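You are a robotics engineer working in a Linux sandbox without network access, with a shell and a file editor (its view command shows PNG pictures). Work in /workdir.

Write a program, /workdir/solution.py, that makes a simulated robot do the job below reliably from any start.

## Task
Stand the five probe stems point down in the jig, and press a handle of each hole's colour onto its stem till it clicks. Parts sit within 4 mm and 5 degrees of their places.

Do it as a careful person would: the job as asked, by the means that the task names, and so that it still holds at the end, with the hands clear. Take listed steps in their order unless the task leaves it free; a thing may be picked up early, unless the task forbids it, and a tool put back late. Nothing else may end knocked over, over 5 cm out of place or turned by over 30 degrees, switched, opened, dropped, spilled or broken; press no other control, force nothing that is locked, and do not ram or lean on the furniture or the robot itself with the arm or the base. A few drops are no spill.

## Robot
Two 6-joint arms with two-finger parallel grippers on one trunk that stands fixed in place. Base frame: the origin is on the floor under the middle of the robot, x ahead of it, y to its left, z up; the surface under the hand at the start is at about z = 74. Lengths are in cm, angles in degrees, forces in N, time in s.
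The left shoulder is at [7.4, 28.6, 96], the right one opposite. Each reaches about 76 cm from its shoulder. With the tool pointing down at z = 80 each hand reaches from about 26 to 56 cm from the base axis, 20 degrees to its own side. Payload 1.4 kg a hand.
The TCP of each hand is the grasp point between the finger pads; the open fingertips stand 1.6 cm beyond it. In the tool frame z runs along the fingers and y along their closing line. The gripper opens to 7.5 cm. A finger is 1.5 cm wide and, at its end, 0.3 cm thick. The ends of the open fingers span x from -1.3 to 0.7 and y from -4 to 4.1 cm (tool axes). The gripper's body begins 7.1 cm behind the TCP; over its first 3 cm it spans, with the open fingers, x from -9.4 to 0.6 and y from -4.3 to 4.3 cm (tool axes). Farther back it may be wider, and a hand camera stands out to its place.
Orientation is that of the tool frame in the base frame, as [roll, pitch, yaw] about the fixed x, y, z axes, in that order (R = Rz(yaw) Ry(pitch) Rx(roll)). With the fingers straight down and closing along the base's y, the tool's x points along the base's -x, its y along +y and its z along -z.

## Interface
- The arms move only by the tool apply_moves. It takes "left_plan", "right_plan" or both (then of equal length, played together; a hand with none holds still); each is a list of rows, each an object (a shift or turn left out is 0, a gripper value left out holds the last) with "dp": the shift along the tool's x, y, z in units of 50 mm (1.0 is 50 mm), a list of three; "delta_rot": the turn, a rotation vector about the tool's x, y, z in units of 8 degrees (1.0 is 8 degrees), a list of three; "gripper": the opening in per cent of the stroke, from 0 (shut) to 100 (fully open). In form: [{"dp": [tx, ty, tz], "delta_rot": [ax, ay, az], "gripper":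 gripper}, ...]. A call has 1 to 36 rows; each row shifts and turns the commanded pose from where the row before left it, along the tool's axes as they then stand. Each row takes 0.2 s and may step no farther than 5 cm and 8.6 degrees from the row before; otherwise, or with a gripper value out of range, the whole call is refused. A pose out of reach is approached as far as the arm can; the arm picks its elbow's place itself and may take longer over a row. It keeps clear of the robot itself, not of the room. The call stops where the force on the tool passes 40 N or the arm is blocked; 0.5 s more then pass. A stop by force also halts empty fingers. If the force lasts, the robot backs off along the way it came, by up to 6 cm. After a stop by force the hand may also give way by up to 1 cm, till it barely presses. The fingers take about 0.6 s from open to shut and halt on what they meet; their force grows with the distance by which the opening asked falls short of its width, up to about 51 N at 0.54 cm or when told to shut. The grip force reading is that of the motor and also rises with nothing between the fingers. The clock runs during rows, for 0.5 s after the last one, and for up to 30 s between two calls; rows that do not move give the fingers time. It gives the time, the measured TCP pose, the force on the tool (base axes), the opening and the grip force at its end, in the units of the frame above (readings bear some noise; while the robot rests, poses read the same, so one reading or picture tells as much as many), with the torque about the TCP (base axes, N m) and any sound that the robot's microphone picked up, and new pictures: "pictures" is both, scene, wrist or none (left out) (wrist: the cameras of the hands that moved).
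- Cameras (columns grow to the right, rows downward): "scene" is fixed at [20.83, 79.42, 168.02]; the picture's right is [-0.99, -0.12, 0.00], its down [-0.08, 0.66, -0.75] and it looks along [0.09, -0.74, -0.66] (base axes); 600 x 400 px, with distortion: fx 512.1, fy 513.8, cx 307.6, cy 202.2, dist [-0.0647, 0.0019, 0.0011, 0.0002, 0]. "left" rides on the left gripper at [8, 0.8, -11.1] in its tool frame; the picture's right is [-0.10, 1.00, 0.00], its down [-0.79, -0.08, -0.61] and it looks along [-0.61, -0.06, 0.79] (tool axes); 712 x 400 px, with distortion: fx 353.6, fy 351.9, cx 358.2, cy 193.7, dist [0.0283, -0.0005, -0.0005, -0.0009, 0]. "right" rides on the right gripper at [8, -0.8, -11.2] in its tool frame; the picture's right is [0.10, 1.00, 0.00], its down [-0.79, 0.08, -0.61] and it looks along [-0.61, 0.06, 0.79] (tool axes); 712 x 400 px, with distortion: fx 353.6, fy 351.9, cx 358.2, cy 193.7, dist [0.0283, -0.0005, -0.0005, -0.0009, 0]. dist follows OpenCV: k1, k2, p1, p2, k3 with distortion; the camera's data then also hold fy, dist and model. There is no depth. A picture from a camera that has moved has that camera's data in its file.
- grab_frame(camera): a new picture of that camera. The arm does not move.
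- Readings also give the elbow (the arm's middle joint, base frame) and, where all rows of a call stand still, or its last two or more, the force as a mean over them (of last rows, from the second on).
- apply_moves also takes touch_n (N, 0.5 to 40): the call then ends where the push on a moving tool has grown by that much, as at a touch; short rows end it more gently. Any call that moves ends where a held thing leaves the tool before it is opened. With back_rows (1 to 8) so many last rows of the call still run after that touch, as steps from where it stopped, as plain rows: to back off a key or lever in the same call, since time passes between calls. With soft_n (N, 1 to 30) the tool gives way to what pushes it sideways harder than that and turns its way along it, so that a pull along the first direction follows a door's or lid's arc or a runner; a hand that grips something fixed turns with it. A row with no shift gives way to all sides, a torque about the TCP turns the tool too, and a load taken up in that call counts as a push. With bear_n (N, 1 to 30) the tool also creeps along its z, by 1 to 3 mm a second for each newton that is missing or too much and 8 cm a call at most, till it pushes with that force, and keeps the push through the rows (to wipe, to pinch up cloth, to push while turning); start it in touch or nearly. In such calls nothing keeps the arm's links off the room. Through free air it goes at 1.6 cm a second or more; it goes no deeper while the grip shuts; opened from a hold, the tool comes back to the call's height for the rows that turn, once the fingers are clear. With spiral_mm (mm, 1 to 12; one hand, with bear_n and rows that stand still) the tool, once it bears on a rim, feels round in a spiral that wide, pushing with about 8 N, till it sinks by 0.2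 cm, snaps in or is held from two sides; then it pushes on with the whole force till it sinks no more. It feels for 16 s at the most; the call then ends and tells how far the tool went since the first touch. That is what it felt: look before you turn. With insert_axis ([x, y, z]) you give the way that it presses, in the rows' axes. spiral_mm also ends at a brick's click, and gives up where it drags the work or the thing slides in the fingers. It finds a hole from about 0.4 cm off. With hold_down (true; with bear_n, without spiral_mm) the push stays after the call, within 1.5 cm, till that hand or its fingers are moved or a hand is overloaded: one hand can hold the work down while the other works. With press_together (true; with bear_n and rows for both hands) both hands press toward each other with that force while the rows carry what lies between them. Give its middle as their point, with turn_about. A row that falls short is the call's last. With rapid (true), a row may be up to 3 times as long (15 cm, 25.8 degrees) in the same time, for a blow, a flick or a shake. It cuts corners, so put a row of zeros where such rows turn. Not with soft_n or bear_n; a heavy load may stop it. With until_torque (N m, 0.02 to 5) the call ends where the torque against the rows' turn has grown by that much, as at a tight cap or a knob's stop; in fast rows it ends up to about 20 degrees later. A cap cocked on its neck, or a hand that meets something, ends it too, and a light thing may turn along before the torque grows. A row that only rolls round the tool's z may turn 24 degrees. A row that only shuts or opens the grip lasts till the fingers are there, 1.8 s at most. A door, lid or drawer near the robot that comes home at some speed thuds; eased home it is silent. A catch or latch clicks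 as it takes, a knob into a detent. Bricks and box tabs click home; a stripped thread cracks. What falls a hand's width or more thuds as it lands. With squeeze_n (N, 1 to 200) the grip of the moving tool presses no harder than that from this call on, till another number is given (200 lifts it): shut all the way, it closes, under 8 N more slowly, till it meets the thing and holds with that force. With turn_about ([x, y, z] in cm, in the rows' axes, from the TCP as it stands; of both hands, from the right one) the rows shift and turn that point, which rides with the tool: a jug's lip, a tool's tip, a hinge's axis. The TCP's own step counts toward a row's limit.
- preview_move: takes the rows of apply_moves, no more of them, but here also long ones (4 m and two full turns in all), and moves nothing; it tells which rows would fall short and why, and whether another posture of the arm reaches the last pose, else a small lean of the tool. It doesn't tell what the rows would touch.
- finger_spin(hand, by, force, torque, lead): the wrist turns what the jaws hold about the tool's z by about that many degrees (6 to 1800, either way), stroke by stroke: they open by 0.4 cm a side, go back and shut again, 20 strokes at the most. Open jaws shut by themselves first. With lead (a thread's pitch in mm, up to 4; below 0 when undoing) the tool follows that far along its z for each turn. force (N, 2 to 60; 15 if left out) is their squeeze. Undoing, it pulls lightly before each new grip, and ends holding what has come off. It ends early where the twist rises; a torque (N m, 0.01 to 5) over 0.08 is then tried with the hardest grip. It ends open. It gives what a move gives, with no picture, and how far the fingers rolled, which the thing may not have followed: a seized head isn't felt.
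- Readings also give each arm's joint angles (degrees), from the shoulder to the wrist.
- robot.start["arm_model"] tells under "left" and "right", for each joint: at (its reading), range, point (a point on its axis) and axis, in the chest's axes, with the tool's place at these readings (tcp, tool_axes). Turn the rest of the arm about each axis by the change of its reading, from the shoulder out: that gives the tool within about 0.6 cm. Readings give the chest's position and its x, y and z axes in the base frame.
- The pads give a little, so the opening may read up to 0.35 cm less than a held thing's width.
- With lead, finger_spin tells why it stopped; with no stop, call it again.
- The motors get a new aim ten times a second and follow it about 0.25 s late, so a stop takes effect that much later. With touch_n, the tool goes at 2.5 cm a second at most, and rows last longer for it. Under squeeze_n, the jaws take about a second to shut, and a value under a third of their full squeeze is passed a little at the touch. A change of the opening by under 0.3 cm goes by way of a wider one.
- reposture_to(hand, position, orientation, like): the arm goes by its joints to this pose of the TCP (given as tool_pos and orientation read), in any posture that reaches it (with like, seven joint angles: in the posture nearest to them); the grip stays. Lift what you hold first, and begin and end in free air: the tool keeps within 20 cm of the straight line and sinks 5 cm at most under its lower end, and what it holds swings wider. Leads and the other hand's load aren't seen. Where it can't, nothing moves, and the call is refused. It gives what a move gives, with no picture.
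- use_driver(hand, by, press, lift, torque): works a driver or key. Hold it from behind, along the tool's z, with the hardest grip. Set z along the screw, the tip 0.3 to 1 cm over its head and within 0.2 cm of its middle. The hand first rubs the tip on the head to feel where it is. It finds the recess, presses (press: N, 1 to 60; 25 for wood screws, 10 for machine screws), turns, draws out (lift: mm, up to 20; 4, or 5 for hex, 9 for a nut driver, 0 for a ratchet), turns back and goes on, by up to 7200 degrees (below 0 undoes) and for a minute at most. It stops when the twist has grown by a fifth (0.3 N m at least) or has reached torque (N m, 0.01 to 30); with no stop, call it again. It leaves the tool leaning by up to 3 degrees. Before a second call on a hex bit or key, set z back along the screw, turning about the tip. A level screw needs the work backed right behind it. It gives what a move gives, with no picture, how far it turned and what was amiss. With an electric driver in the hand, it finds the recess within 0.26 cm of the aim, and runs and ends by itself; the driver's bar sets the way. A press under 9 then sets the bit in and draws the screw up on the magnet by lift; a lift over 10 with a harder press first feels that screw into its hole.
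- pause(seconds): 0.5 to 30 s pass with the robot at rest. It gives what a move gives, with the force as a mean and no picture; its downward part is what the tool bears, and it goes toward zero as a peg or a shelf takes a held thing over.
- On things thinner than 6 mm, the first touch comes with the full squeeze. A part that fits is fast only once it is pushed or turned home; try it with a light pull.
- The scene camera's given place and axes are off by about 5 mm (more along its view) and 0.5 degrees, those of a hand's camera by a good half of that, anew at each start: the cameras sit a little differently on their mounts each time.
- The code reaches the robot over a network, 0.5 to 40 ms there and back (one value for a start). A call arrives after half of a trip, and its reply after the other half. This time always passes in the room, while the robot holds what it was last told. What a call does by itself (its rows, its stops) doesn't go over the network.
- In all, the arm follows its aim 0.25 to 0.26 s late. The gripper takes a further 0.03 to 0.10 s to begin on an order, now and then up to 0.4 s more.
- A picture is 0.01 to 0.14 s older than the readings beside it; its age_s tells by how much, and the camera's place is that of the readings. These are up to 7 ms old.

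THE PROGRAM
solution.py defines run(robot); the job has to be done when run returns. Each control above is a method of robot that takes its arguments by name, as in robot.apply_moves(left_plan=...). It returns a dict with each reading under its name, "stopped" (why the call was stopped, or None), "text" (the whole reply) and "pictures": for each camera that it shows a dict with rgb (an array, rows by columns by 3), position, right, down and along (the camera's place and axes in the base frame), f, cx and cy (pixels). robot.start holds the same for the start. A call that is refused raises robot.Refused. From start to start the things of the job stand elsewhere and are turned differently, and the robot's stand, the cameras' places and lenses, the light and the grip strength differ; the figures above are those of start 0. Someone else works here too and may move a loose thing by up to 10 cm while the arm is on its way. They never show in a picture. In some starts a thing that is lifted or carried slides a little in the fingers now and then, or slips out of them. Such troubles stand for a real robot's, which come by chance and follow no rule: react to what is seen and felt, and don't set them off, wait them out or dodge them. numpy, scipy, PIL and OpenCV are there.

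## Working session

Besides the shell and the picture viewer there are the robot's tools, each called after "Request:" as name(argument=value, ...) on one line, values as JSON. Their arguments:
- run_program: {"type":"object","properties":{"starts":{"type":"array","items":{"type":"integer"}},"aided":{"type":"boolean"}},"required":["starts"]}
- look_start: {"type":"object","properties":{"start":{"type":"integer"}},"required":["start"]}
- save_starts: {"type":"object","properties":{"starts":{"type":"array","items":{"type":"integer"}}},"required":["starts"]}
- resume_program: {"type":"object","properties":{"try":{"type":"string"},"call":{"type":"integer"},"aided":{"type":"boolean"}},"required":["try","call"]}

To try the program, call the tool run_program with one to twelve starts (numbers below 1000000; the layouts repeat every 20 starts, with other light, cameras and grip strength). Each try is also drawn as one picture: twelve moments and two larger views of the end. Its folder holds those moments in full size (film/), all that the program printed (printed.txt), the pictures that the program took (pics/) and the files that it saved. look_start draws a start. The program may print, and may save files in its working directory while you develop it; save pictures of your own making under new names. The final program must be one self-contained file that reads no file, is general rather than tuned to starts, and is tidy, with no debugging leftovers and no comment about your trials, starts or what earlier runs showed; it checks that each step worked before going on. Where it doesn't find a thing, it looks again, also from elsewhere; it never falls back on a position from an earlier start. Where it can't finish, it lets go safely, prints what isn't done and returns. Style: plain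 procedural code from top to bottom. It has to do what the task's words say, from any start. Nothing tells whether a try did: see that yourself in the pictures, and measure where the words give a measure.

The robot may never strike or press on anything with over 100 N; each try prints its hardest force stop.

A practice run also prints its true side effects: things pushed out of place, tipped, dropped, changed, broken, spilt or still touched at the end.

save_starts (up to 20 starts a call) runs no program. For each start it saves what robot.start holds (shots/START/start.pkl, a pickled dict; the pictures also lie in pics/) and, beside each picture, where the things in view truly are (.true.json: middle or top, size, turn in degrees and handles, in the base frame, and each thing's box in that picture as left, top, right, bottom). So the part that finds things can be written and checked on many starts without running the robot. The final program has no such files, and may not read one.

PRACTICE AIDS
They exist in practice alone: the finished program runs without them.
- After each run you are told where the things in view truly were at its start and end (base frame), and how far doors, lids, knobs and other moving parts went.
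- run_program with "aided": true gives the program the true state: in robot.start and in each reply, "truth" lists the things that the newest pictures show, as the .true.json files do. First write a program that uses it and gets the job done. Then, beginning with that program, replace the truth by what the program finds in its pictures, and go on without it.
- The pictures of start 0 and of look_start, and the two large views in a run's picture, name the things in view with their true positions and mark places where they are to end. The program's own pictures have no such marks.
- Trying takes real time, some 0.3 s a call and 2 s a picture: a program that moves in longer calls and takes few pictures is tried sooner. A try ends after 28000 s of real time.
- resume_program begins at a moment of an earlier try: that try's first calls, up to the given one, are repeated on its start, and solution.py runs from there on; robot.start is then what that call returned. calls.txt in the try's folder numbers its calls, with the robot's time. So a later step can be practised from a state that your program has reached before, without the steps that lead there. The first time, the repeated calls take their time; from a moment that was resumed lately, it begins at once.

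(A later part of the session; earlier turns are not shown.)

```bash
cd /workdir && cat src/d_cam.py src/e_cal.py
```

```text
# ---------------------------------------------------------------- cameras

def camera_pose(shot, cal):
    """The true place and axes of a hand camera for one calibration or a stack of them."""
    hand, q = shot['hand'], shot['q']
    p0, R0 = fk(hand, q)
    p, R = fk(hand, q + shot['play'] + joint_error(hand, q, cal))
    mount = R0.T @ (shot['read_at'] - p0) + cal[..., 10:13]
    return p + (R @ mount[..., None])[..., 0], R @ turn(cal[..., 13:16]) @ R0.T @ shot['read_axes']


def look(hand, empty=None):
    """A picture from a hand's camera, with the camera's true pose and a mask of what the hands leave free.

    empty is an earlier picture from the same place, taken before the other hand brought its part.
    """
    picture = world['robot'].grab_frame(camera=hand)['pictures'][hand]
    arm = arms[hand]
    shot = {'hand': hand, 'q': arm['q'], 'play': arm['play'], 'gap': arm['gap'], 'rgb': picture['rgb'].astype(np.float32),
            'focal': np.array([picture['f'], picture['fy']]), 'centre': np.array([picture['cx'], picture['cy']]),
            'dist': np.array(picture['dist'], float), 'read_at': np.array(picture['position'], float),
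            'read_axes': np.column_stack([picture['right'], picture['down'], picture['along']])}
    shot['at'], shot['axes'] = camera_pose(shot, arm['cal'])
    shot['free'] = np.ones(shot['rgb'].shape[:2], np.float32)
    shot['free'][-30:] = 0
    hide_hand(shot, hand)
    p, R = tool_pose(hand)
    arm['view'] = dict(shot, free=shot['free'].copy(), mount=(R.T @ (shot['at'] - p), R.T @ shot['axes']))
    shot['white'] = empty['white'] if empty else np.percentile(shot['rgb'].max(-1)[shot['free'] > 0], 80)
    shot['empty'] = empty
    hide_hand(shot, OTHER[hand])
    return shot


def hide(shot, corners):
    """Mask what a convex body covers in a picture."""
    if ((corners - shot['at']) @ shot['axes'][:, 2]).min() > 1:
        hull = cv2.convexHull(project(shot, corners).round().astype(np.int32))
        cv2.fillConvexPoly(shot['free'], hull, 0)
        cv2.polylines(shot['free'], [hull], True, 0, 6)


def hide_probes(shot, spare=None):
    """Mask the probes that stand in the jig."""
    for at, top, radius in probes(spare):
        hide(shot, np.vstack([at + 0.3 * CIRCLE, np.r_[at[:2], top] + 0.5 * CIRCLE]))
        hide(shot, np.vstack([np.r_[at[:2], z] + radius * CIRCLE for z in (top - HANDLE_LENGTH, top)]))
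    return shot


def hide_hand(shot, hand):
    """Mask the two fingers and the gripper's body."""
    p, R = tool_pose(hand)
    finger = np.array([(0.8, 0, 1.7), (0.8, 0.4, 1.7), (-1.3, 0, 1.7), (-1.3, 0.4, 1.7), (0.9, 2.9, -6.5), (0.9, 0, -7.1),
                       (-9.4, 0, -7.1), (0.9, 2.9, -7.5)]) + [0, arms[hand]['gap'] / 2, 0]
    body = np.array([(x, y, z) for x in (0.9, -9.4) for y in (-5.2, 5.2) for z in (-6.7, -7.5)])
    for corners in (finger, finger * [1, -1, 1], body):
        hide(shot, p + corners @ R.T)


def project(shot, points, pose=None):
    at, axes = pose or (shot['at'], shot['axes'])
    c = (points - at) @ axes
    x, y = (np.clip(c[..., k] / np.maximum(c[..., 2], 0.1), -2, 2) for k in (0, 1))
    k1, k2, p1, p2, k3 = shot['dist']
    r2 = x * x + y * y
    radial = 1 + r2 * (k1 + r2 * (k2 + r2 * k3))
    bent = [x * radial + 2 * p1 * x * y + p2 * (r2 + 2 * x * x), y * radial + 2 * p2 * x * y + p1 * (r2 + 2 * y * y)]
    return np.stack(bent, -1) * shot['focal'] + shot['centre']


def sample(shot, points):
    """Colours at a grid of points in space, and whether the camera sees them past its own hand."""
    uv = project(shot, points).astype(np.float32)
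    flat = uv.reshape(-1, uv.shape[-2], 2)
    colours = cv2.remap(shot['rgb'], flat, None, cv2.INTER_LINEAR, borderMode=cv2.BORDER_REPLICATE)
    seen = cv2.remap(shot['free'], flat, None, cv2.INTER_NEAREST)
    return colours.reshape(points.shape), seen.reshape(points.shape[:-1]) > 0


def plan_grid(middle, half_x, half_y, cell):
    """Points of a level grid, by x and y."""
    x, y = np.meshgrid(np.arange(-half_x, half_x + cell / 2, cell), np.arange(-half_y, half_y + cell / 2, cell), indexing='ij')
    return np.stack([x, y, 0 * x], -1) + middle


def peaks(score, least, apart):
    """Indices of the local maxima of a map, best first."""
    found = np.argwhere((score >= cv2.dilate(score, np.ones((apart, apart), np.uint8))) & (score > least))
    return found[np.argsort(-score[tuple(found.T)])]


def vertex(before, top, after):
    """Offset of a parabola's top from the middle one of three samples."""
    return np.clip((after - before) / (2 * np.maximum(2 * top - before - after, 1e-6)), -1, 1)


def viewing_poses(hand, target, headings, dips, distances, rolls=(0,), aside=20, other_q=None):
    """Reachable, free postures in which the camera sees the target `aside` degrees off the fingers' direction."""
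    choice = np.stack(np.meshgrid(headings, dips, distances, rolls, indexing='ij'), -1).reshape(-1, 4).astype(float)
    sight = mix(heading(choice[:, 0]), -UP, choice[:, 1])
    below = mix(heading(choice[:, 0]), -UP, choice[:, 1] + 90)
    below = mix(below, np.cross(sight, below), choice[:, 3])
    R = frame(mix(sight, below, np.float64(aside)), below)
    q = motor_angles(hand, target - choice[:, 2:3] * sight - R @ [8, 0, -11.1], R)
    good = joint_margin(q) > 5
    good[good] = clearance(hand, q[good], other_q) > 2.5
    return q[good], choice[good]


def watching_postures(hand, hole, points, sight, partners):
    """Postures from which the camera sees these points over a hole, best first, with their headings.

    sight is the heading to look along; partners are the postures that the other arm goes through.
    """
    found = [viewing_poses(hand, points.mean(0), sight + np.arange(-40, 41, 10), (22, 30, 38, 46), (20, 24, 28, 33), np.arange(-105, 106, 15), aside, partners[0])
             for aside in (16, 22, 36)]
    q, choice = (np.vstack(column) for column in zip(*found))
    for partner in partners:
        free = clearance(hand, q, partner) > 2
        q, choice = q[free], choice[free]
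    if not len(q):
        raise Stuck('the %s hand cannot watch the work' % hand)
    view = arms[hand]['view']
    p, R = fk(hand, link_angles(hand, q))
    at = (p + R @ view['mount'][0])[:, None]
    uv = project(view, points, (at, R @ view['mount'][1])).astype(np.float32)
    seen = cv2.remap(cv2.erode(view['free'], np.ones((25, 25)), borderValue=0), uv, None, cv2.INTER_NEAREST)
    centres, radii = balls(OTHER[hand], partners[0], True)
    blocks = [np.c_[centres, radii - 0.5][radii > 1.5]]
    for foot, top, radius in probes(hole):
        blocks += [np.r_[foot[:2], z, 0.6 + (radius if z > top - HANDLE_LENGTH else 0.2)] for z in np.arange(top, JIG_Z, -1.2)]
    blocks = np.vstack(blocks)
    rays = (points - at)[:, :, None]
    nearest = np.clip(np.sum((blocks[:, :3] - at[:, None]) * rays, -1) / np.sum(rays ** 2, -1), 0, 1)[..., None] * rays + at[:, None]
    seen *= (np.linalg.norm(nearest - blocks[:, :3], axis=-1) > blocks[:, 3]).all(-1)
    cost = (40 * (1 - seen.mean(1)) + abs(choice[:, 0] - sight) / 5 + abs(choice[:, 1] - 38) / 3 + choice[:, 2] / 2
            + abs(q - arms[hand]['q']).max(1) / 30 + np.maximum(15 - joint_margin(q), 0) / 2)
    order = np.argsort(cost)
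    print('   watch', hand, len(q), 'sight', sight, choice[order[0]], 'seen %.2f' % seen.mean(1)[order[0]], q[order[0]])  #D
    return q[order], choice[order, 0]

# ---------------------------------------------------------------- the jig and the calibration

def colour_name(rgb):
    """Name of a colour given as a share of white."""
    if np.ptp(rgb) < 0.13:
        return 'black'
    hue = np.degrees(np.arctan2(np.sqrt(3) * (rgb[1] - rgb[2]), 2 * rgb[0] - rgb[1] - rgb[2]))
    return COLOURS[int(np.argmin(abs((hue - np.array([0, 47, 135, 215]) + 180) % 360 - 180)))]


def find_rings(shot, middle, half_x, half_y):
    """Coloured rings at the height of the jig's top, as (colour, place)."""
    cell = 0.08
    grid = plan_grid(np.r_[middle[:2], JIG_Z], half_x, half_y, cell)
    view, seen = sample(shot, grid)
    radius = np.linalg.norm(plan_grid(np.zeros(3), 1.6, 1.6, cell), axis=-1)
    window = ((radius > 0.55) & (radius < 1.6)).astype(np.float32)
    band = np.clip(0.5 + np.minimum(radius - RING_RADII[0], RING_RADII[1] - radius) / 0.2, 0, 1)
    pattern = (window * (np.average(band, weights=window) - band)).astype(np.float32)
    low = view.min(-1) / 255
    spread = cv2.filter2D(low * low, -1, window) - cv2.filter2D(low, -1, window) ** 2 / window.sum()
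    score = cv2.filter2D(low, -1, pattern) / np.linalg.norm(pattern) / np.sqrt(np.maximum(spread, 0) + 0.02 ** 2 * window.sum())
    whole = cv2.erode(seen.astype(np.uint8), (radius < 1.55).astype(np.uint8), borderValue=0) > 0
    whole[:21], whole[-21:], whole[:, :21], whole[:, -21:] = False, False, False, False
    rings = []
    for i, j in peaks(score, 0.6, 21):
        if whole[i, j]:
            patch = view[i - 20:i + 21, j - 20:j + 21]
            white = np.median(patch[(radius > 1.45) & (radius < 1.7)], axis=0)
            shift = [vertex(*score[i - 1:i + 2, j]), vertex(*score[i, j - 1:j + 2]), 0]
            rings.append((colour_name(np.median(patch[band > 0.9], axis=0) / np.maximum(white, 1)), grid[i, j] + cell * np.array(shift)))
    return rings


def find_jig():
    """Look over the bench till five rings of different colours show in an even row."""
    for hand, x, y in (('right', 50, -5), ('right', 55, -12), ('right', 45, 2), ('left', 50, 0), ('left', 55, 12), ('right', 45, -20)):
        sight = unit([0.62, -0.05 * SIDE[hand], -0.78])
        R = frame(mix(sight, np.cross(np.cross(UP, sight), sight), np.float64(20)), -heading(0.0))
        goal = motor_angles(hand, np.array([x, y, JIG_Z]) - 36 * sight - R @ [8, 0, -11.1], R)
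        if joint_margin(goal) < 2:
            continue
        travel(hand, goal, checked=False)
        shot = look(hand)
        rings = find_rings(shot, np.array([x, y]), 16, 32)
        for _, first in rings:
            for _, last in rings:
                if abs(np.linalg.norm(last - first) / (4 * HOLE_PITCH) - 1) < 0.15 and last[1] > first[1]:
                    row = [min(rings, key=lambda ring: np.linalg.norm(ring[1] - at)) for at in np.linspace(first, last, 5)]
                    even = np.linalg.norm(np.array([at for _, at in row]) - np.linspace(first, last, 5), axis=1).max() < 0.6
                    if even and sorted(name for name, _ in row) == sorted(COLOURS):
                        world['jig'] = np.r_[(first + last) / 2, np.degrees(np.arctan2(*(last - first)[1::-1]))]
                        world['holes'] = [{'colour': name, 'at': at, 'filled': False, 'capped': False, 'clicked': False} for name, at in row]
                        note_rings(shot, row)
                        return hand
        travel(hand, TUCKED, checked=False)
    raise Stuck('the jig is not to be seen')


def hole_places(jig):
    return jig[..., None, :3] + HOLE_PITCH * np.arange(-2, 3)[:, None] * heading(jig[..., None, 3])


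def note_rings(shot, rings):
    """Keep those rings of a picture that fit the jig as a group, and calibrate anew."""
    index = {hole['colour']: k for k, hole in enumerate(world['holes'])}
    off = np.array([at - world['holes'][index[name]]['at'] for name, at in rings]).reshape(-1, 3)
    apart = np.linalg.norm(off[:, None] - off, axis=-1)
    if len(rings) > 1:
        group = apart[np.argmax((apart < 1.6).sum(1))] < 1.6
        chosen = {index[name]: at for (name, at), good in list(zip(rings, group))[::-1] if good}
        if len(chosen) > 1:
            record = {key: value for key, value in shot.items() if key not in ('rgb', 'free')}
            world['sightings'].append((record, list(chosen), project(shot, np.array(list(chosen.values())))))
            calibrate()


def calibrate():
    """Fit both arms' errors and the jig's place to all sightings of the rings."""
    n = len(CAL_USUAL)
    usual = np.r_[CAL_USUAL, CAL_USUAL, world['jig'][:2], JIG_Z, world['jig'][3]]
    spread = np.r_[CAL_SPREAD, CAL_SPREAD, 10, 10, 0.08, 20]
    x = np.r_[arms['right']['cal'], arms['left']['cal'], world['jig']]
    nudges = np.vstack([np.zeros(n + 4), 1e-3 * np.eye(n + 4)])
    for round_ in range(4):
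        H, g = np.diag(spread ** -2.0), (usual - x) / spread ** 2
        for shot, which, pixels in world['sightings']:
            used = np.r_[np.arange(n) + n * (shot['hand'] == 'left'), 2 * n:2 * n + 4]
            trial = x[used] + nudges
            at, axes = camera_pose(shot, trial[:, :n])
            uv = project(shot, hole_places(trial[:, n:])[:, which], (at[:, None], axes)).reshape(len(trial), -1)
            J, miss = (uv[1:] - uv[0]).T / 1e-3, pixels.ravel() - uv[0]
            weight = np.linalg.inv(0.06 ** 2 * J[:, :6] @ J[:, :6].T + 0.2 ** 2 * np.eye(len(miss)))
            if round_ > 1:
                weight /= 1 + miss @ weight @ miss / (4 * len(miss))
            H[np.ix_(used, used)] += J.T @ weight @ J
            g[used] += J.T @ weight @ miss
        x = x + np.linalg.solve(H, g)
    arms['right']['cal'], arms['left']['cal'], world['jig'] = x[:n], x[n:2 * n], x[2 * n:]
    for hole, at in zip(world['holes'], hole_places(world['jig'])):
        hole['at'] = at


def survey_jig(hand, count=12):
    """Show the rings to a hand's camera from postures as unlike each other as can be."""
    headings = -SIDE[hand] * np.arange(-90, 51, 14)
    options = np.vstack([viewing_poses(hand, hole['at'], headings, (30, 42, 55, 68, 80), (20, 26, 33), np.arange(-90, 91, 30))[0]
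                         for hole in world['holes'][1:4]])
    options = options[(clearance(hand, options) > 4.5) & (abs(options[:, 4] - 90) < 55)]
    if len(options) < count:
        raise Stuck('the %s hand cannot look at the jig' % hand)
    chosen = [options[np.argmin(np.linalg.norm(options - np.median(options, axis=0), axis=1))]]
    while len(chosen) < count:
        unlike = np.linalg.norm((options[:, None] - np.array(chosen)) * [1.5, 1.5, 1, 1, 1.3, 0.6], axis=-1).min(1)
        chosen.append(options[np.argmax(unlike)])
    goal = chosen.pop(0)
    while goal is not None:
        try:
            travel(hand, goal)
        except Stuck as trouble:
            print('One view of the jig is left out: %s.' % trouble)
        shot = look(hand)
        note_rings(shot, find_rings(shot, world['jig'], 9, 18))
        goal = chosen.pop(int(np.argmin([abs(q - goal).max() for q in chosen]))) if chosen else None
    if sum(shot['hand'] == hand for shot, _, _ in world['sightings']) < count // 2:
        raise Stuck('the %s camera sees too little of the jig' % hand)


def begin(robot):
    """Tuck the arms in, find the jig and calibrate both arms on it."""
    world.update(robot=robot, holes=[], sightings=[], seen=[], likely={}, failed=[], snapped=False)
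    for hand in SIDE:
        arms[hand] = {'cal': CAL_USUAL.copy(), 'play': np.zeros(6), 'holds': None}
    take_readings(robot.start)
    for hand in ('left', 'right'):
        arms[hand]['aim'] = arms[hand]['q']
        travel(hand, np.r_[arms[hand]['q'][0], TUCKED[1:]], checked=False)
        travel(hand, TUCKED, checked=False)
    first = find_jig()
    for hand in (first, OTHER[first]):
        survey_jig(hand)
        travel(hand, TUCKED)
```

```bash
cd /workdir && cat src/f_see.py src/g_pick.py
```

```text
# ---------------------------------------------------------------- seeing the parts

def new_part(name, end, axis):
    """A stem, or the handle of a colour: its point or bore, and its axis from there to the other end."""
    outline = STEM_OUTLINE if name == 'stem' else HANDLE_OUTLINE
    return {'name': name, 'end': np.array(end, float), 'axis': unit(axis), 'outline': outline,
            'length': outline[0, -1], 'radius': outline[1].max()}


def along(part, distance):
    return part['end'] + np.asarray(distance, float)[..., None] * part['axis']


def middle_of(part):
    return along(part, part['length'] / 2)


def likeness(shot, grid, name, cell):
    """How much each point of a grid looks like the part, and whether it is seen.

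    A stem stands out thinly and has a dark tang, a handle has its colour; what the empty scene shows too does not count.
    """
    view, seen = sample(shot, grid)
    log = np.log(view + 12)
    red, green, blue = np.moveaxis(log, -1, 0)
    if name == 'stem':
        off = log - (cv2.medianBlur((log * 45).astype(np.uint8), int(0.7 / cell) * 2 + 1) + 0.5) / 45
        layers = [np.linalg.norm(off, axis=-1) / 0.5, -off.max(-1) / 0.9]
    else:
        layers = [{'red': (red - np.maximum(green, blue) - 0.5) / 0.5,
                   'yellow': np.minimum((green - blue - 0.55) / 0.5, (green - red + 0.55) / 0.2),
                   'green': (green - np.maximum(red, blue) - 0.05) / 0.4,
                   'blue': np.minimum((blue - red - 0.1) / 0.7, (blue - green + 0.05) / 0.2),
                   'black': np.minimum((0.62 - view.max(-1) / shot['white']) / 0.3, (0.9 - np.ptp(log, axis=-1)) / 0.5)}[name]]
    if shot['empty']:
        before, known = sample(shot['empty'], grid)
        change = np.linalg.norm(cv2.GaussianBlur(log - np.log(before + 12), (0, 0), 1), axis=-1)
        layers = [np.minimum(layer, (change - 0.08) / 0.25 + 2 * ~known) for layer in layers]
    return np.clip(layers, 0, 1), seen


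def slopes(layers, blur):
    smooth = [cv2.GaussianBlur(layer.astype(np.float32), (0, 0), blur) for layer in layers]
    return np.stack([slope for layer in smooth for slope in np.gradient(layer)], -1)


def match(shot, part, slack, slide, swing):
    """Lay the part's outline onto one picture, up to slack across, slide along and swing degrees off the guess.

    Returns the part as it seems to lie, the direction across it, the stretch of it that shows and how well it fits.
    """
    cell, half = 0.04, part['length'] / 2
    middle = middle_of(part)
    across = unit(np.cross(part['axis'], middle - shot['at']))
    plane = np.array([part['axis'], across])
    inner = np.ceil(np.array([half + 4 * part['radius'], part['radius'] + 0.3]) / cell).astype(int)
    search = np.ceil(np.array([slide, slack]) / cell).astype(int) + 1
    outer = inner + search + [10, int((half + 1) * np.radians(swing) / cell) + 20]
    layers, seen = likeness(shot, middle + plan_grid(np.zeros(3), *(outer * cell), cell)[..., :2] @ plane, part['name'], cell)
    seen = cv2.erode(seen.astype(np.float32), np.ones((5, 5)))
    found = slopes(layers, 1.2) * seen[..., None]

    s, t = np.arange(-inner[0], inner[0] + 1) * cell + half, np.arange(-inner[1], inner[1] + 1) * cell
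    discs = np.linspace(0, part['length'], int(part['length'] / cell))
    rays = along(part, discs) - shot['at']
    slant = np.linalg.norm(np.cross(rays, part['axis']), axis=1) / np.maximum(abs(rays @ part['axis']), 0.3)
    widths = np.sqrt(np.maximum(np.interp(discs, *part['outline']) ** 2 - (np.maximum(abs(s[:, None] - discs) - cell, 0) * slant) ** 2, 0))
    pieces = [widths.max(1)] + [widths[:, discs > STEM_LENGTH - TANG_LENGTH].max(1) for _ in range(part['name'] == 'stem')]
    model = slopes([np.clip((w[:, None] - abs(t)) / cell + 0.5, 0, 1) * (w[:, None] > 0) for w in pieces], 1.6)
    model[..., 2:] *= 2

    def turned(image, angle):
        M = cv2.getRotationMatrix2D((float(outer[1]), float(outer[0])), -angle, 1)
        M[:, 2] -= (outer - inner - search)[::-1]
        return cv2.warpAffine(image, M, tuple(int(n) for n in 2 * (inner + search)[::-1] + 1))

    step = np.degrees(0.07 / half)
    angles = step * np.arange(-int(swing / step) - 1, int(swing / step) + 2)
    energy = (model ** 2).sum(-1)
    score = np.array([cv2.matchTemplate(turned(found, angle), model, cv2.TM_CCORR)
                      - 0.3 * cv2.matchTemplate(turned(seen, angle), energy, cv2.TM_CCORR) for angle in angles])
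    a, i, j = np.array(np.unravel_index(np.argmax(score[1:-1, 1:-1, 1:-1]), np.array(score.shape) - 2)) + 1
    angle = angles[a] + step * vertex(*score[a - 1:a + 2, i, j])
    shift = cell * (np.array([i + vertex(*score[a, i - 1:i + 2, j]), j + vertex(*score[a, i, j - 1:j + 2])]) - search)
    plane = np.array([mix(*plane, angle), mix(*plane, angle + 90)])
    shows = turned(seen, angles[a])[i:i + len(s), j:j + len(t)]
    power = (model ** 2 * shows[..., None]).sum(1)
    stretch = s[power[:, 1] > 0.3 * np.median((model[..., 1] ** 2).sum(1))]
    agree = (turned(found, angles[a])[i:i + len(s), j:j + len(t)] * model).sum(1)
    ends = np.average(np.clip(s, 0, part['length']), weights=power[:, ::2].sum(1) + 1e-9)
    return {'part': new_part(part['name'], middle + (shift - [half, 0]) @ plane, plane[0]), 'across': plane[1],
            'stretch': (stretch[0], stretch[-1]) if len(stretch) else (0, 0), 'ends': ends,
            'end_share': power[:, ::2].sum() / (model[..., ::2] ** 2).sum(), 'share': power.sum() / energy.sum(),
            'end_fit': agree[:, -2].sum() / (power[:, -2].sum() + 0.1 * (model[..., -2] ** 2).sum()),
            'fit': (score[a, i, j] + 0.3 * power.sum()) / (power.sum() + 0.05 * energy.sum())}


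def flipped(part):
    return new_part(part['name'], along(part, part['length']), -part['axis'])


def spot(shot, name, z):
    """Parts of one kind that lie at about the height z, from one picture; the best fit comes first."""
    cell = 0.1
    grid = plan_grid(np.r_[shot['at'][:2], z], 36, 36, cell)
    layers, seen = likeness(shot, grid, name, cell)
    seen &= (np.linalg.norm(grid - shot['at'], axis=-1) < 1.6 * (shot['at'][2] - z)) & (grid[..., 0] < world['jig'][0] + 10)
    like = (layers[0] * seen).astype(np.float32)
    guesses = []
    if name == 'stem':
        lines = cv2.HoughLinesP((like > 0.6).astype(np.uint8), 1, np.pi / 360, 100, minLineLength=130, maxLineGap=20)
        for j0, i0, j1, i1 in [] if lines is None else lines.reshape(-1, 4):
            guesses.append(((grid[i0, j0] + grid[i1, j1]) / 2, unit(grid[i1, j1] - grid[i0, j0])))
    else:
        window, axes = plan_grid(np.zeros(3), 4.4, 4.4, cell), heading(np.arange(0.0, 180, 10))
        scores = []
        for axis in axes:
            out = np.maximum(abs(window @ axis) - HANDLE_LENGTH / 2, abs(window @ np.cross(UP, axis)) - HANDLE_RADIUS)
            inside, around = out < -0.1, (out > 0.25) & (out < 0.8)
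            scores.append(cv2.filter2D(like, -1, (inside / inside.sum() - around / around.sum()).astype(np.float32)))
        guesses = [(grid[i, j], axes[np.argmax(np.array(scores)[:, i, j])]) for i, j in peaks(np.max(scores, axis=0), 0.5, 31)[:4]]
    found, tried = [], []
    for middle, axis in guesses:
        if not any(np.linalg.norm(np.cross(middle - at, way)) < 0.7 and abs(axis @ way) > 0.99 for at, way in tried):
            tried.append((middle, axis))
            guess = new_part(name, middle, axis)
            guess['end'] = along(guess, -guess['length'] / 2)
            reach = (0.4, 4.5, 2.5) if name == 'stem' else (0.5, 0.8, 9)
            best = max((match(shot, part, *reach) for part in (guess, flipped(guess))), key=lambda m: m['fit'] * m['share'])
            ends = along(best['part'], [0, guess['length']]) - shot['at']
            ends = shot['at'] + ends * (z - shot['at'][2]) / ends[:, 2:]
            best['part'] = new_part(name, ends.mean(0) - guess['length'] / 2 * unit(ends[1] - ends[0]), ends[1] - ends[0])
            found.append(best)
    return sorted(found, key=lambda m: -m['fit'] * m['share'])


def locate(shots, part, reach, shift, tilt, axes=np.eye(3)):
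    """The part's place from several pictures, and the matches that were used.

    reach is how far to search; shift and tilt tell how far the guess may be off along the given axes.
    """
    guess, length = part, part['length']
    for limits in (reach, (0.2, 0.3, np.degrees(0.25 / length))):
        matches = [(shot, match(shot, part, *limits)) for shot in shots]
        matches = [(shot, m) for shot, m in matches if m['fit'] > 0.2 and m['share'] > 0.12]
        rows = [np.r_[way, way] / 2 / spread for way, spread in zip(axes.T, shift)]
        rows += [np.r_[-way, way] / (length * np.radians(spread)) for way, spread in zip(axes.T, tilt)]
        rows.append(np.r_[-part['axis'], part['axis']] / 0.01)
        aims = [0] * 6 + [length * (1 - part['axis'] @ guess['axis']) / 0.01]
        for shot, m in matches:
            lengthwise = unit(np.cross(m['across'], along(m['part'], m['ends']) - shot['at']))
            for s, way in ((m['stretch'][0], m['across'] / 0.04), (m['stretch'][1], m['across'] / 0.04),
                           (m['ends'], lengthwise * np.sqrt(m['end_share']) / 0.1)):
                rows.append(np.r_[(1 - s / length) * way, s / length * way])
                aims.append(way @ (along(m['part'], s) - along(guess, s)))
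        ends = along(guess, [0, length]) + np.linalg.lstsq(np.array(rows), np.array(aims), rcond=None)[0].reshape(2, 3)
        part = new_part(part['name'], ends[0], ends[1] - ends[0])
    return part, [dict(m, hand=shot['hand']) for shot, m in matches]


def carried(part, p, R):
    """A part given in the tool's frame, in the base frame."""
    return dict(part, end=p + R @ part['end'], axis=R @ part['axis'])


def in_tool(part, p, R):
    return dict(part, end=R.T @ (part['end'] - p), axis=R.T @ part['axis'])


def anchor(shot):
    """Shift a picture's camera so that the rings in it lie where the jig's holes are."""
    places = {hole['colour']: hole['at'] for hole in world['holes']}
    off = [at - places[name] for name, at in find_rings(shot, world['jig'], 5, 14) if np.linalg.norm(at - places[name]) < 0.7]
    shot['shift'] = np.median(off, axis=0) if off else shot['empty']['shift'] if shot['empty'] else 0
    shot['at'] = shot['at'] - shot['shift']
    return shot


# ---------------------------------------------------------------- finding a part and picking it up

def holding_pose(held, end, axis, toward):
    """The tool's pose that has a held part's end at this place and along axis, with the fingers pointing toward."""
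    R = frame(axis, toward) @ frame(held['axis'], UP).T
    return end - R @ held['end'], R


def seat_of(hole):
    """Where the next part's end meets its seat, and how far it goes in."""
    if hole['filled']:
        return hole['at'] + (STEM_LENGTH - HOLE_DEPTH) * UP, BORE_DEPTH
    return hole['at'], HOLE_DEPTH - 0.8


def choose_heading(hand, held, hole):
    """The cost and the direction of the fingers with which a part so held best goes into its seat."""
    mouth, depth = seat_of(hole)
    angles = np.arange(-50.0, 51, 5)
    p, R = holding_pose(held, mouth, UP, heading(angles))
    q = np.array([motor_angles(hand, p + height * UP - back * R[..., 2], R) for height, back in ((4, 0), (-depth, 0), (0, 5))])
    margin = joint_margin(q).min(0)
    room = clearance(hand, q, TUCKED, obstacles(hole)).min(0)
    cost = abs(angles - 20 * SIDE[hand]) / 4 + np.maximum(15 - margin, 0) + 15 * np.maximum(1.2 - room, 0)
    cost[(margin < 5) | (room < 0)] = np.inf
    return cost.min(), angles[np.argmin(cost)]


def choose_grip(part, hole):
    """The hand, the part's place in it and the fingers' direction that suit both the part and its seat."""
    stem = part['name'] == 'stem'
    down = frame(part['axis'], -UP)[:, 0]
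    rolls = np.arange(-30.0, 31, 6)
    towards = mix(down, np.cross(part['axis'], down), rolls)
    flat = stem and along(part, STEM_LENGTH / 2)[2] < TABLE_Z + 1.3
    options = []
    for hand in SIDE:
        for lean in (0, 10, 20) if stem else (-10, -5, 0, 10, 20, 30):
            axis = -mix(heading(0.0), UP, lean)
            held = new_part(part['name'], (1.2 if flat else 0.35) * UP - (12 - 0.135 * lean if stem else 3) * axis, axis)
            p, R = holding_pose(held, part['end'], part['axis'], towards)
            q = np.array([motor_angles(hand, p - height * towards, R) for height in (0, 7)])
            margin = joint_margin(q).min(0)
            room = clearance(hand, q, TUCKED, obstacles()[1:]).min(0)
            cost = (choose_heading(hand, held, hole)[0] + np.maximum(15 - margin, 0) + 3 * np.maximum(3.5 - room, 0) ** 2
                    + abs(rolls) * (0.5 if stem and not flat else 1) + abs(lean - (5 if flat else 20)) / (2 if stem else 3) + max(-lean, 0))
            for k in np.flatnonzero((margin > 4) & (room > 0) & np.isfinite(cost)):
                key = (hand, lean, rolls[k])
                blame = sum(sum(a == b for a, b in zip(key, failed)) ** 2 for failed in world['failed'])
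                options.append((cost[k] + 2 * blame, key, held, towards[k]))
                world.setdefault('rooms', {})[key] = room[k]  #D
    if not options:
        raise OutOfReach
    print('   grip', min(options, key=lambda option: option[0])[:2], len(options), 'room %.1f' % world['rooms'][min(options, key=lambda option: option[0])[1]])  #D
    return min(options, key=lambda option: option[0])[1:]


def title(name):
    return name if name == 'stem' else name + ' handle'


def resting_heights(name):
    """The heights of a part's axis where it is laid out, and on the bare table."""
    return (STEM_REST_Z, TABLE_Z + STEM_RADIUS) if name == 'stem' else (HANDLE_REST_Z, TABLE_Z + HANDLE_RADIUS)


def survey(place, names):
    """Look down on a place of the table and note the parts of these kinds that lie in view."""
    options = []
    for hand in SIDE:
        bearing = np.degrees(np.arctan2(place[1] + 30 * SIDE[hand], place[0]))
        q, choice = viewing_poses(hand, np.r_[place, TABLE_Z + 2], np.arange(-60, 61, 15), (55, 65, 75, 85), (30, 36), (0,), 30, TUCKED)
        cost = (abs(choice[:, 0]) / 5 + abs(choice[:, 1] - 75) / 2 - choice[:, 2] / 2 + np.maximum(15 - joint_margin(q), 0) / 2
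                + abs(bearing) / 3 + 5 * (abs(arms[OTHER[hand]]['q'] - TUCKED).max() > 7))
        options += [(cost.min(), hand, q[np.argmin(cost)])] if len(q) else []
    if not options:
        return
    _, hand, posture = min(options, key=lambda option: option[0])
    travel(OTHER[hand], TUCKED)
    set_gap(hand, WIDE_GAP)
    travel(hand, posture)
    shot = hide_probes(look(hand))
    for name in names:
        found = spot(shot, name, resting_heights(name)[0])
        print('   survey', len(LOG) - 1, hand, place, name, [(middle_of(m['part'])[:2], brief(m)) for m in found[:7]])  #D
        for m in found[::-1]:
            if m['share'] > 0.6 and m['fit'] > 0.3 and m['end_fit'] > 0.18:
                world['seen'] = [m] + [old for old in world['seen'] if not same_place(old['part'], m['part'])]


def same_place(a, b):
    return a['name'] == b['name'] and np.linalg.norm(middle_of(a) - middle_of(b)) < 1.8


def likely_place(name):
    return world['likely'].get(name, world['jig'][:2] + [-14, -12 if name == 'stem' else 10])


def nearest_first():
    """The holes, in the order of their handles' distance from the jig: the near ones need the most room."""
    survey(likely_place('red'), COLOURS)
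    ahead = {m['part']['name']: middle_of(m['part'])[0] for m in sorted(world['seen'], key=lambda m: m['fit'])}
    return sorted(world['holes'], key=lambda hole: -ahead.get(hole['colour'], np.inf))


def candidates(name):
    """The parts of a kind that have been seen, the clear ones first; looks over more of the table when they run out."""
    likely = likely_place(name)
    places = [np.array([x, y]) for x in world['jig'][0] + np.arange(-26, 7, 10) for y in np.arange(-36, 37, 12)]
    places = [likely] + sorted((place for place in places if np.linalg.norm(place - likely) > 4), key=lambda place: np.linalg.norm(place - likely))
    wanted = [name] if name == 'stem' else [hole['colour'] for hole in world['holes'] if not hole['capped']]
    tried = []
    for looks, place in enumerate(places + [None]):
        while True:
            fresh = [m for m in world['seen'] if m['part']['name'] == name and (m['fit'] > 0.45 or looks > 3)
                     and sum(same_place(m['part'], old) for old in tried) < 2]
            if not fresh:
                break
            best = max(fresh, key=lambda m: m['fit'] * m['share'])
            world['seen'] = [m for m in world['seen'] if m is not best]
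            tried.append(best['part'])
            yield best['part']
        if place is not None:
            survey(place, wanted)


def examine(part, hole):
    """Fix a lying part's place from two near views; None if it is not where it was seen."""
    (hand, _, _), held, toward = choose_grip(part, hole)
    p, R = holding_pose(held, part['end'], part['axis'], toward)
    sides = motor_angles(hand, p - 8 * toward + np.outer((6, -6, 4, -4), R[:, 1]), R)
    travel(OTHER[hand], TUCKED)
    set_gap(hand, OPEN_GAP)
    ease = np.minimum(np.minimum(joint_margin(sides) / 2, clearance(hand, sides)), [3.2, 3.2, 3, 3])
    shots = []
    for posture in [sides[np.argmax(ease)]] * int(ease.max() > 0.5) + [motor_angles(hand, p - 7 * toward, R)]:
        travel(hand, posture)
        shots.append(hide_probes(look(hand)))
    both = [locate(shots, guess, (1.3, 1.8, 7), (2, 2, 2), (10, 10, 10)) for guess in (part, flipped(part))]
    scores = [sum(m['fit'] * m['share'] for m in matches) for _, matches in both]
    part, matches = both[int(scores[1] > 1.15 * scores[0])]
    print('   examine', len(LOG) - 1, hand, middle_of(part), part['axis'], [[brief(m) for m in ms] for _, ms in both]); truth(part)  #D
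    if len(matches) < len(shots) or min(m['fit'] for m in matches) < 0.3:
        return None
    height = middle_of(part)[2]
    level = min(resting_heights(part['name']), key=lambda level: abs(height - level))
    if part['name'] != 'stem' or (abs(height - level) < 1 and abs(part['axis'][2]) * STEM_LENGTH < 1):
        part = new_part(part['name'], np.r_[part['end'][:2], level], part['axis'] * [1, 1, 0])
        return locate(shots[-1:], part, (0.5, 0.6, 2), (1, 1, 0.02), (5, 5, 0.1))[0]
    return part if TABLE_Z - 1 < height < JIG_Z + 3 else None


def approach(hand, p, R, toward, distances):
    """Near a pose along the fingers' direction in stages; back off if the hand is held up on the way."""
    for distance in distances:
        glide(hand, p - distance * toward, R)
        if np.linalg.norm(p - distance * toward - tool_pose(hand)[0]) > 1.3:
            relax(hand)
            glide(hand, p - 7 * toward, R)
            raise Stuck('the %s hand is held up' % hand)


def grasp(part, hole):
    """Take a lying part and lift it; returns the hand, or None if the part has been moved meanwhile."""
    key, held, toward = choose_grip(part, hole)
    hand, arm = key[0], arms[key[0]]
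    world['failed'].append(key)
    p, R = holding_pose(held, part['end'], part['axis'], toward)
    p0, R0 = tool_pose(hand)
    if np.linalg.norm(p - 7 * toward - p0) > 2.5 or np.linalg.norm(turn_vector(R0.T @ R)) > 5:
        travel(OTHER[hand], TUCKED)
        set_gap(hand, OPEN_GAP)
        travel(hand, motor_angles(hand, p - 7 * toward, R))
    approach(hand, p, R, toward, (5, 3.2))
    near, matches = locate([hide_probes(look(hand))], part, (0.8, 0.8, 5), (1, 1, 0.02), (5, 5, 0.1))
    print('   low', len(LOG) - 1, middle_of(near) - middle_of(part), [brief(m) for m in matches])  #D
    if not matches or np.linalg.norm(middle_of(near) - middle_of(part)) > 0.7:
        glide(hand, p - 7 * toward, R)
        return None
    p, R = holding_pose(held, near['end'], near['axis'], toward)
    approach(hand, p, R, toward, (2, 1, 0))
    print('   down', world['n'], (tool_pose(hand)[0] - p) @ R, arm['force'])  #D
    set_gap(hand, 0)
    print('   shut', arm['gap'], (tool_pose(hand)[0] - p) @ R)  #D
    if not 0.55 * near['radius'] * 2 < arm['gap'] < near['radius'] * 2 + 0.25:
        set_gap(hand, OPEN_GAP)
        glide(hand, p - 7 * toward, R)
        raise Stuck('the fingers did not close on the %s' % title(part['name']))
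    held = in_tool(near, *tool_pose(hand))
    arm['holds'] = new_part(part['name'], held['end'] * [1, 0, 1], held['axis'] * [1, 0, 1])
    arm['source'] = (near, toward)
    glide(hand, p - 8 * toward, R)
    pose = tool_pose(hand)
    seen, matches = locate([hide_probes(look(hand))], carried(arm['holds'], *pose), (0.35, 0.4, 2), (0.1, 0.15, 0.03), (0.3, 0.7, 0.3), pose[1])
    arm['holds'] = in_tool(seen, *pose)
    print('   lifted', len(LOG) - 1, arm['holds']['end'], arm['holds']['axis'], [brief(m) for m in matches])  #D
    return hand


def fetch(name, hole):
    """Find a part and pick it up; returns the hand that holds it."""
    why = 'no %s is to be seen' % title(name)
    for seen in candidates(name):
        try:
            part = examine(seen, hole)
            if part:
                world['likely'][name] = middle_of(part)[:2]
                hand = grasp(part, hole)
                if hand:
                    return hand
        except OutOfReach:
            why = 'no hand reaches the %s as it lies' % title(name)
            print('   unreachable', middle_of(seen), seen['axis'])  #D
    raise Stuck(why)


def lay_back(hand):
    """Put the held part down where it was taken from."""
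    arm = arms[hand]
    part, toward = arm['source']
    p, R = holding_pose(arm['holds'], part['end'], part['axis'], toward)
    travel(OTHER[hand], TUCKED)
    travel(hand, motor_angles(hand, p - 7 * toward, R))
    for height in (4, 2, 0.8, 0):
        glide(hand, p - height * toward, R)
    arm['holds'] = None
    set_gap(hand, OPEN_GAP)
    glide(hand, p - 7 * toward, R)
```

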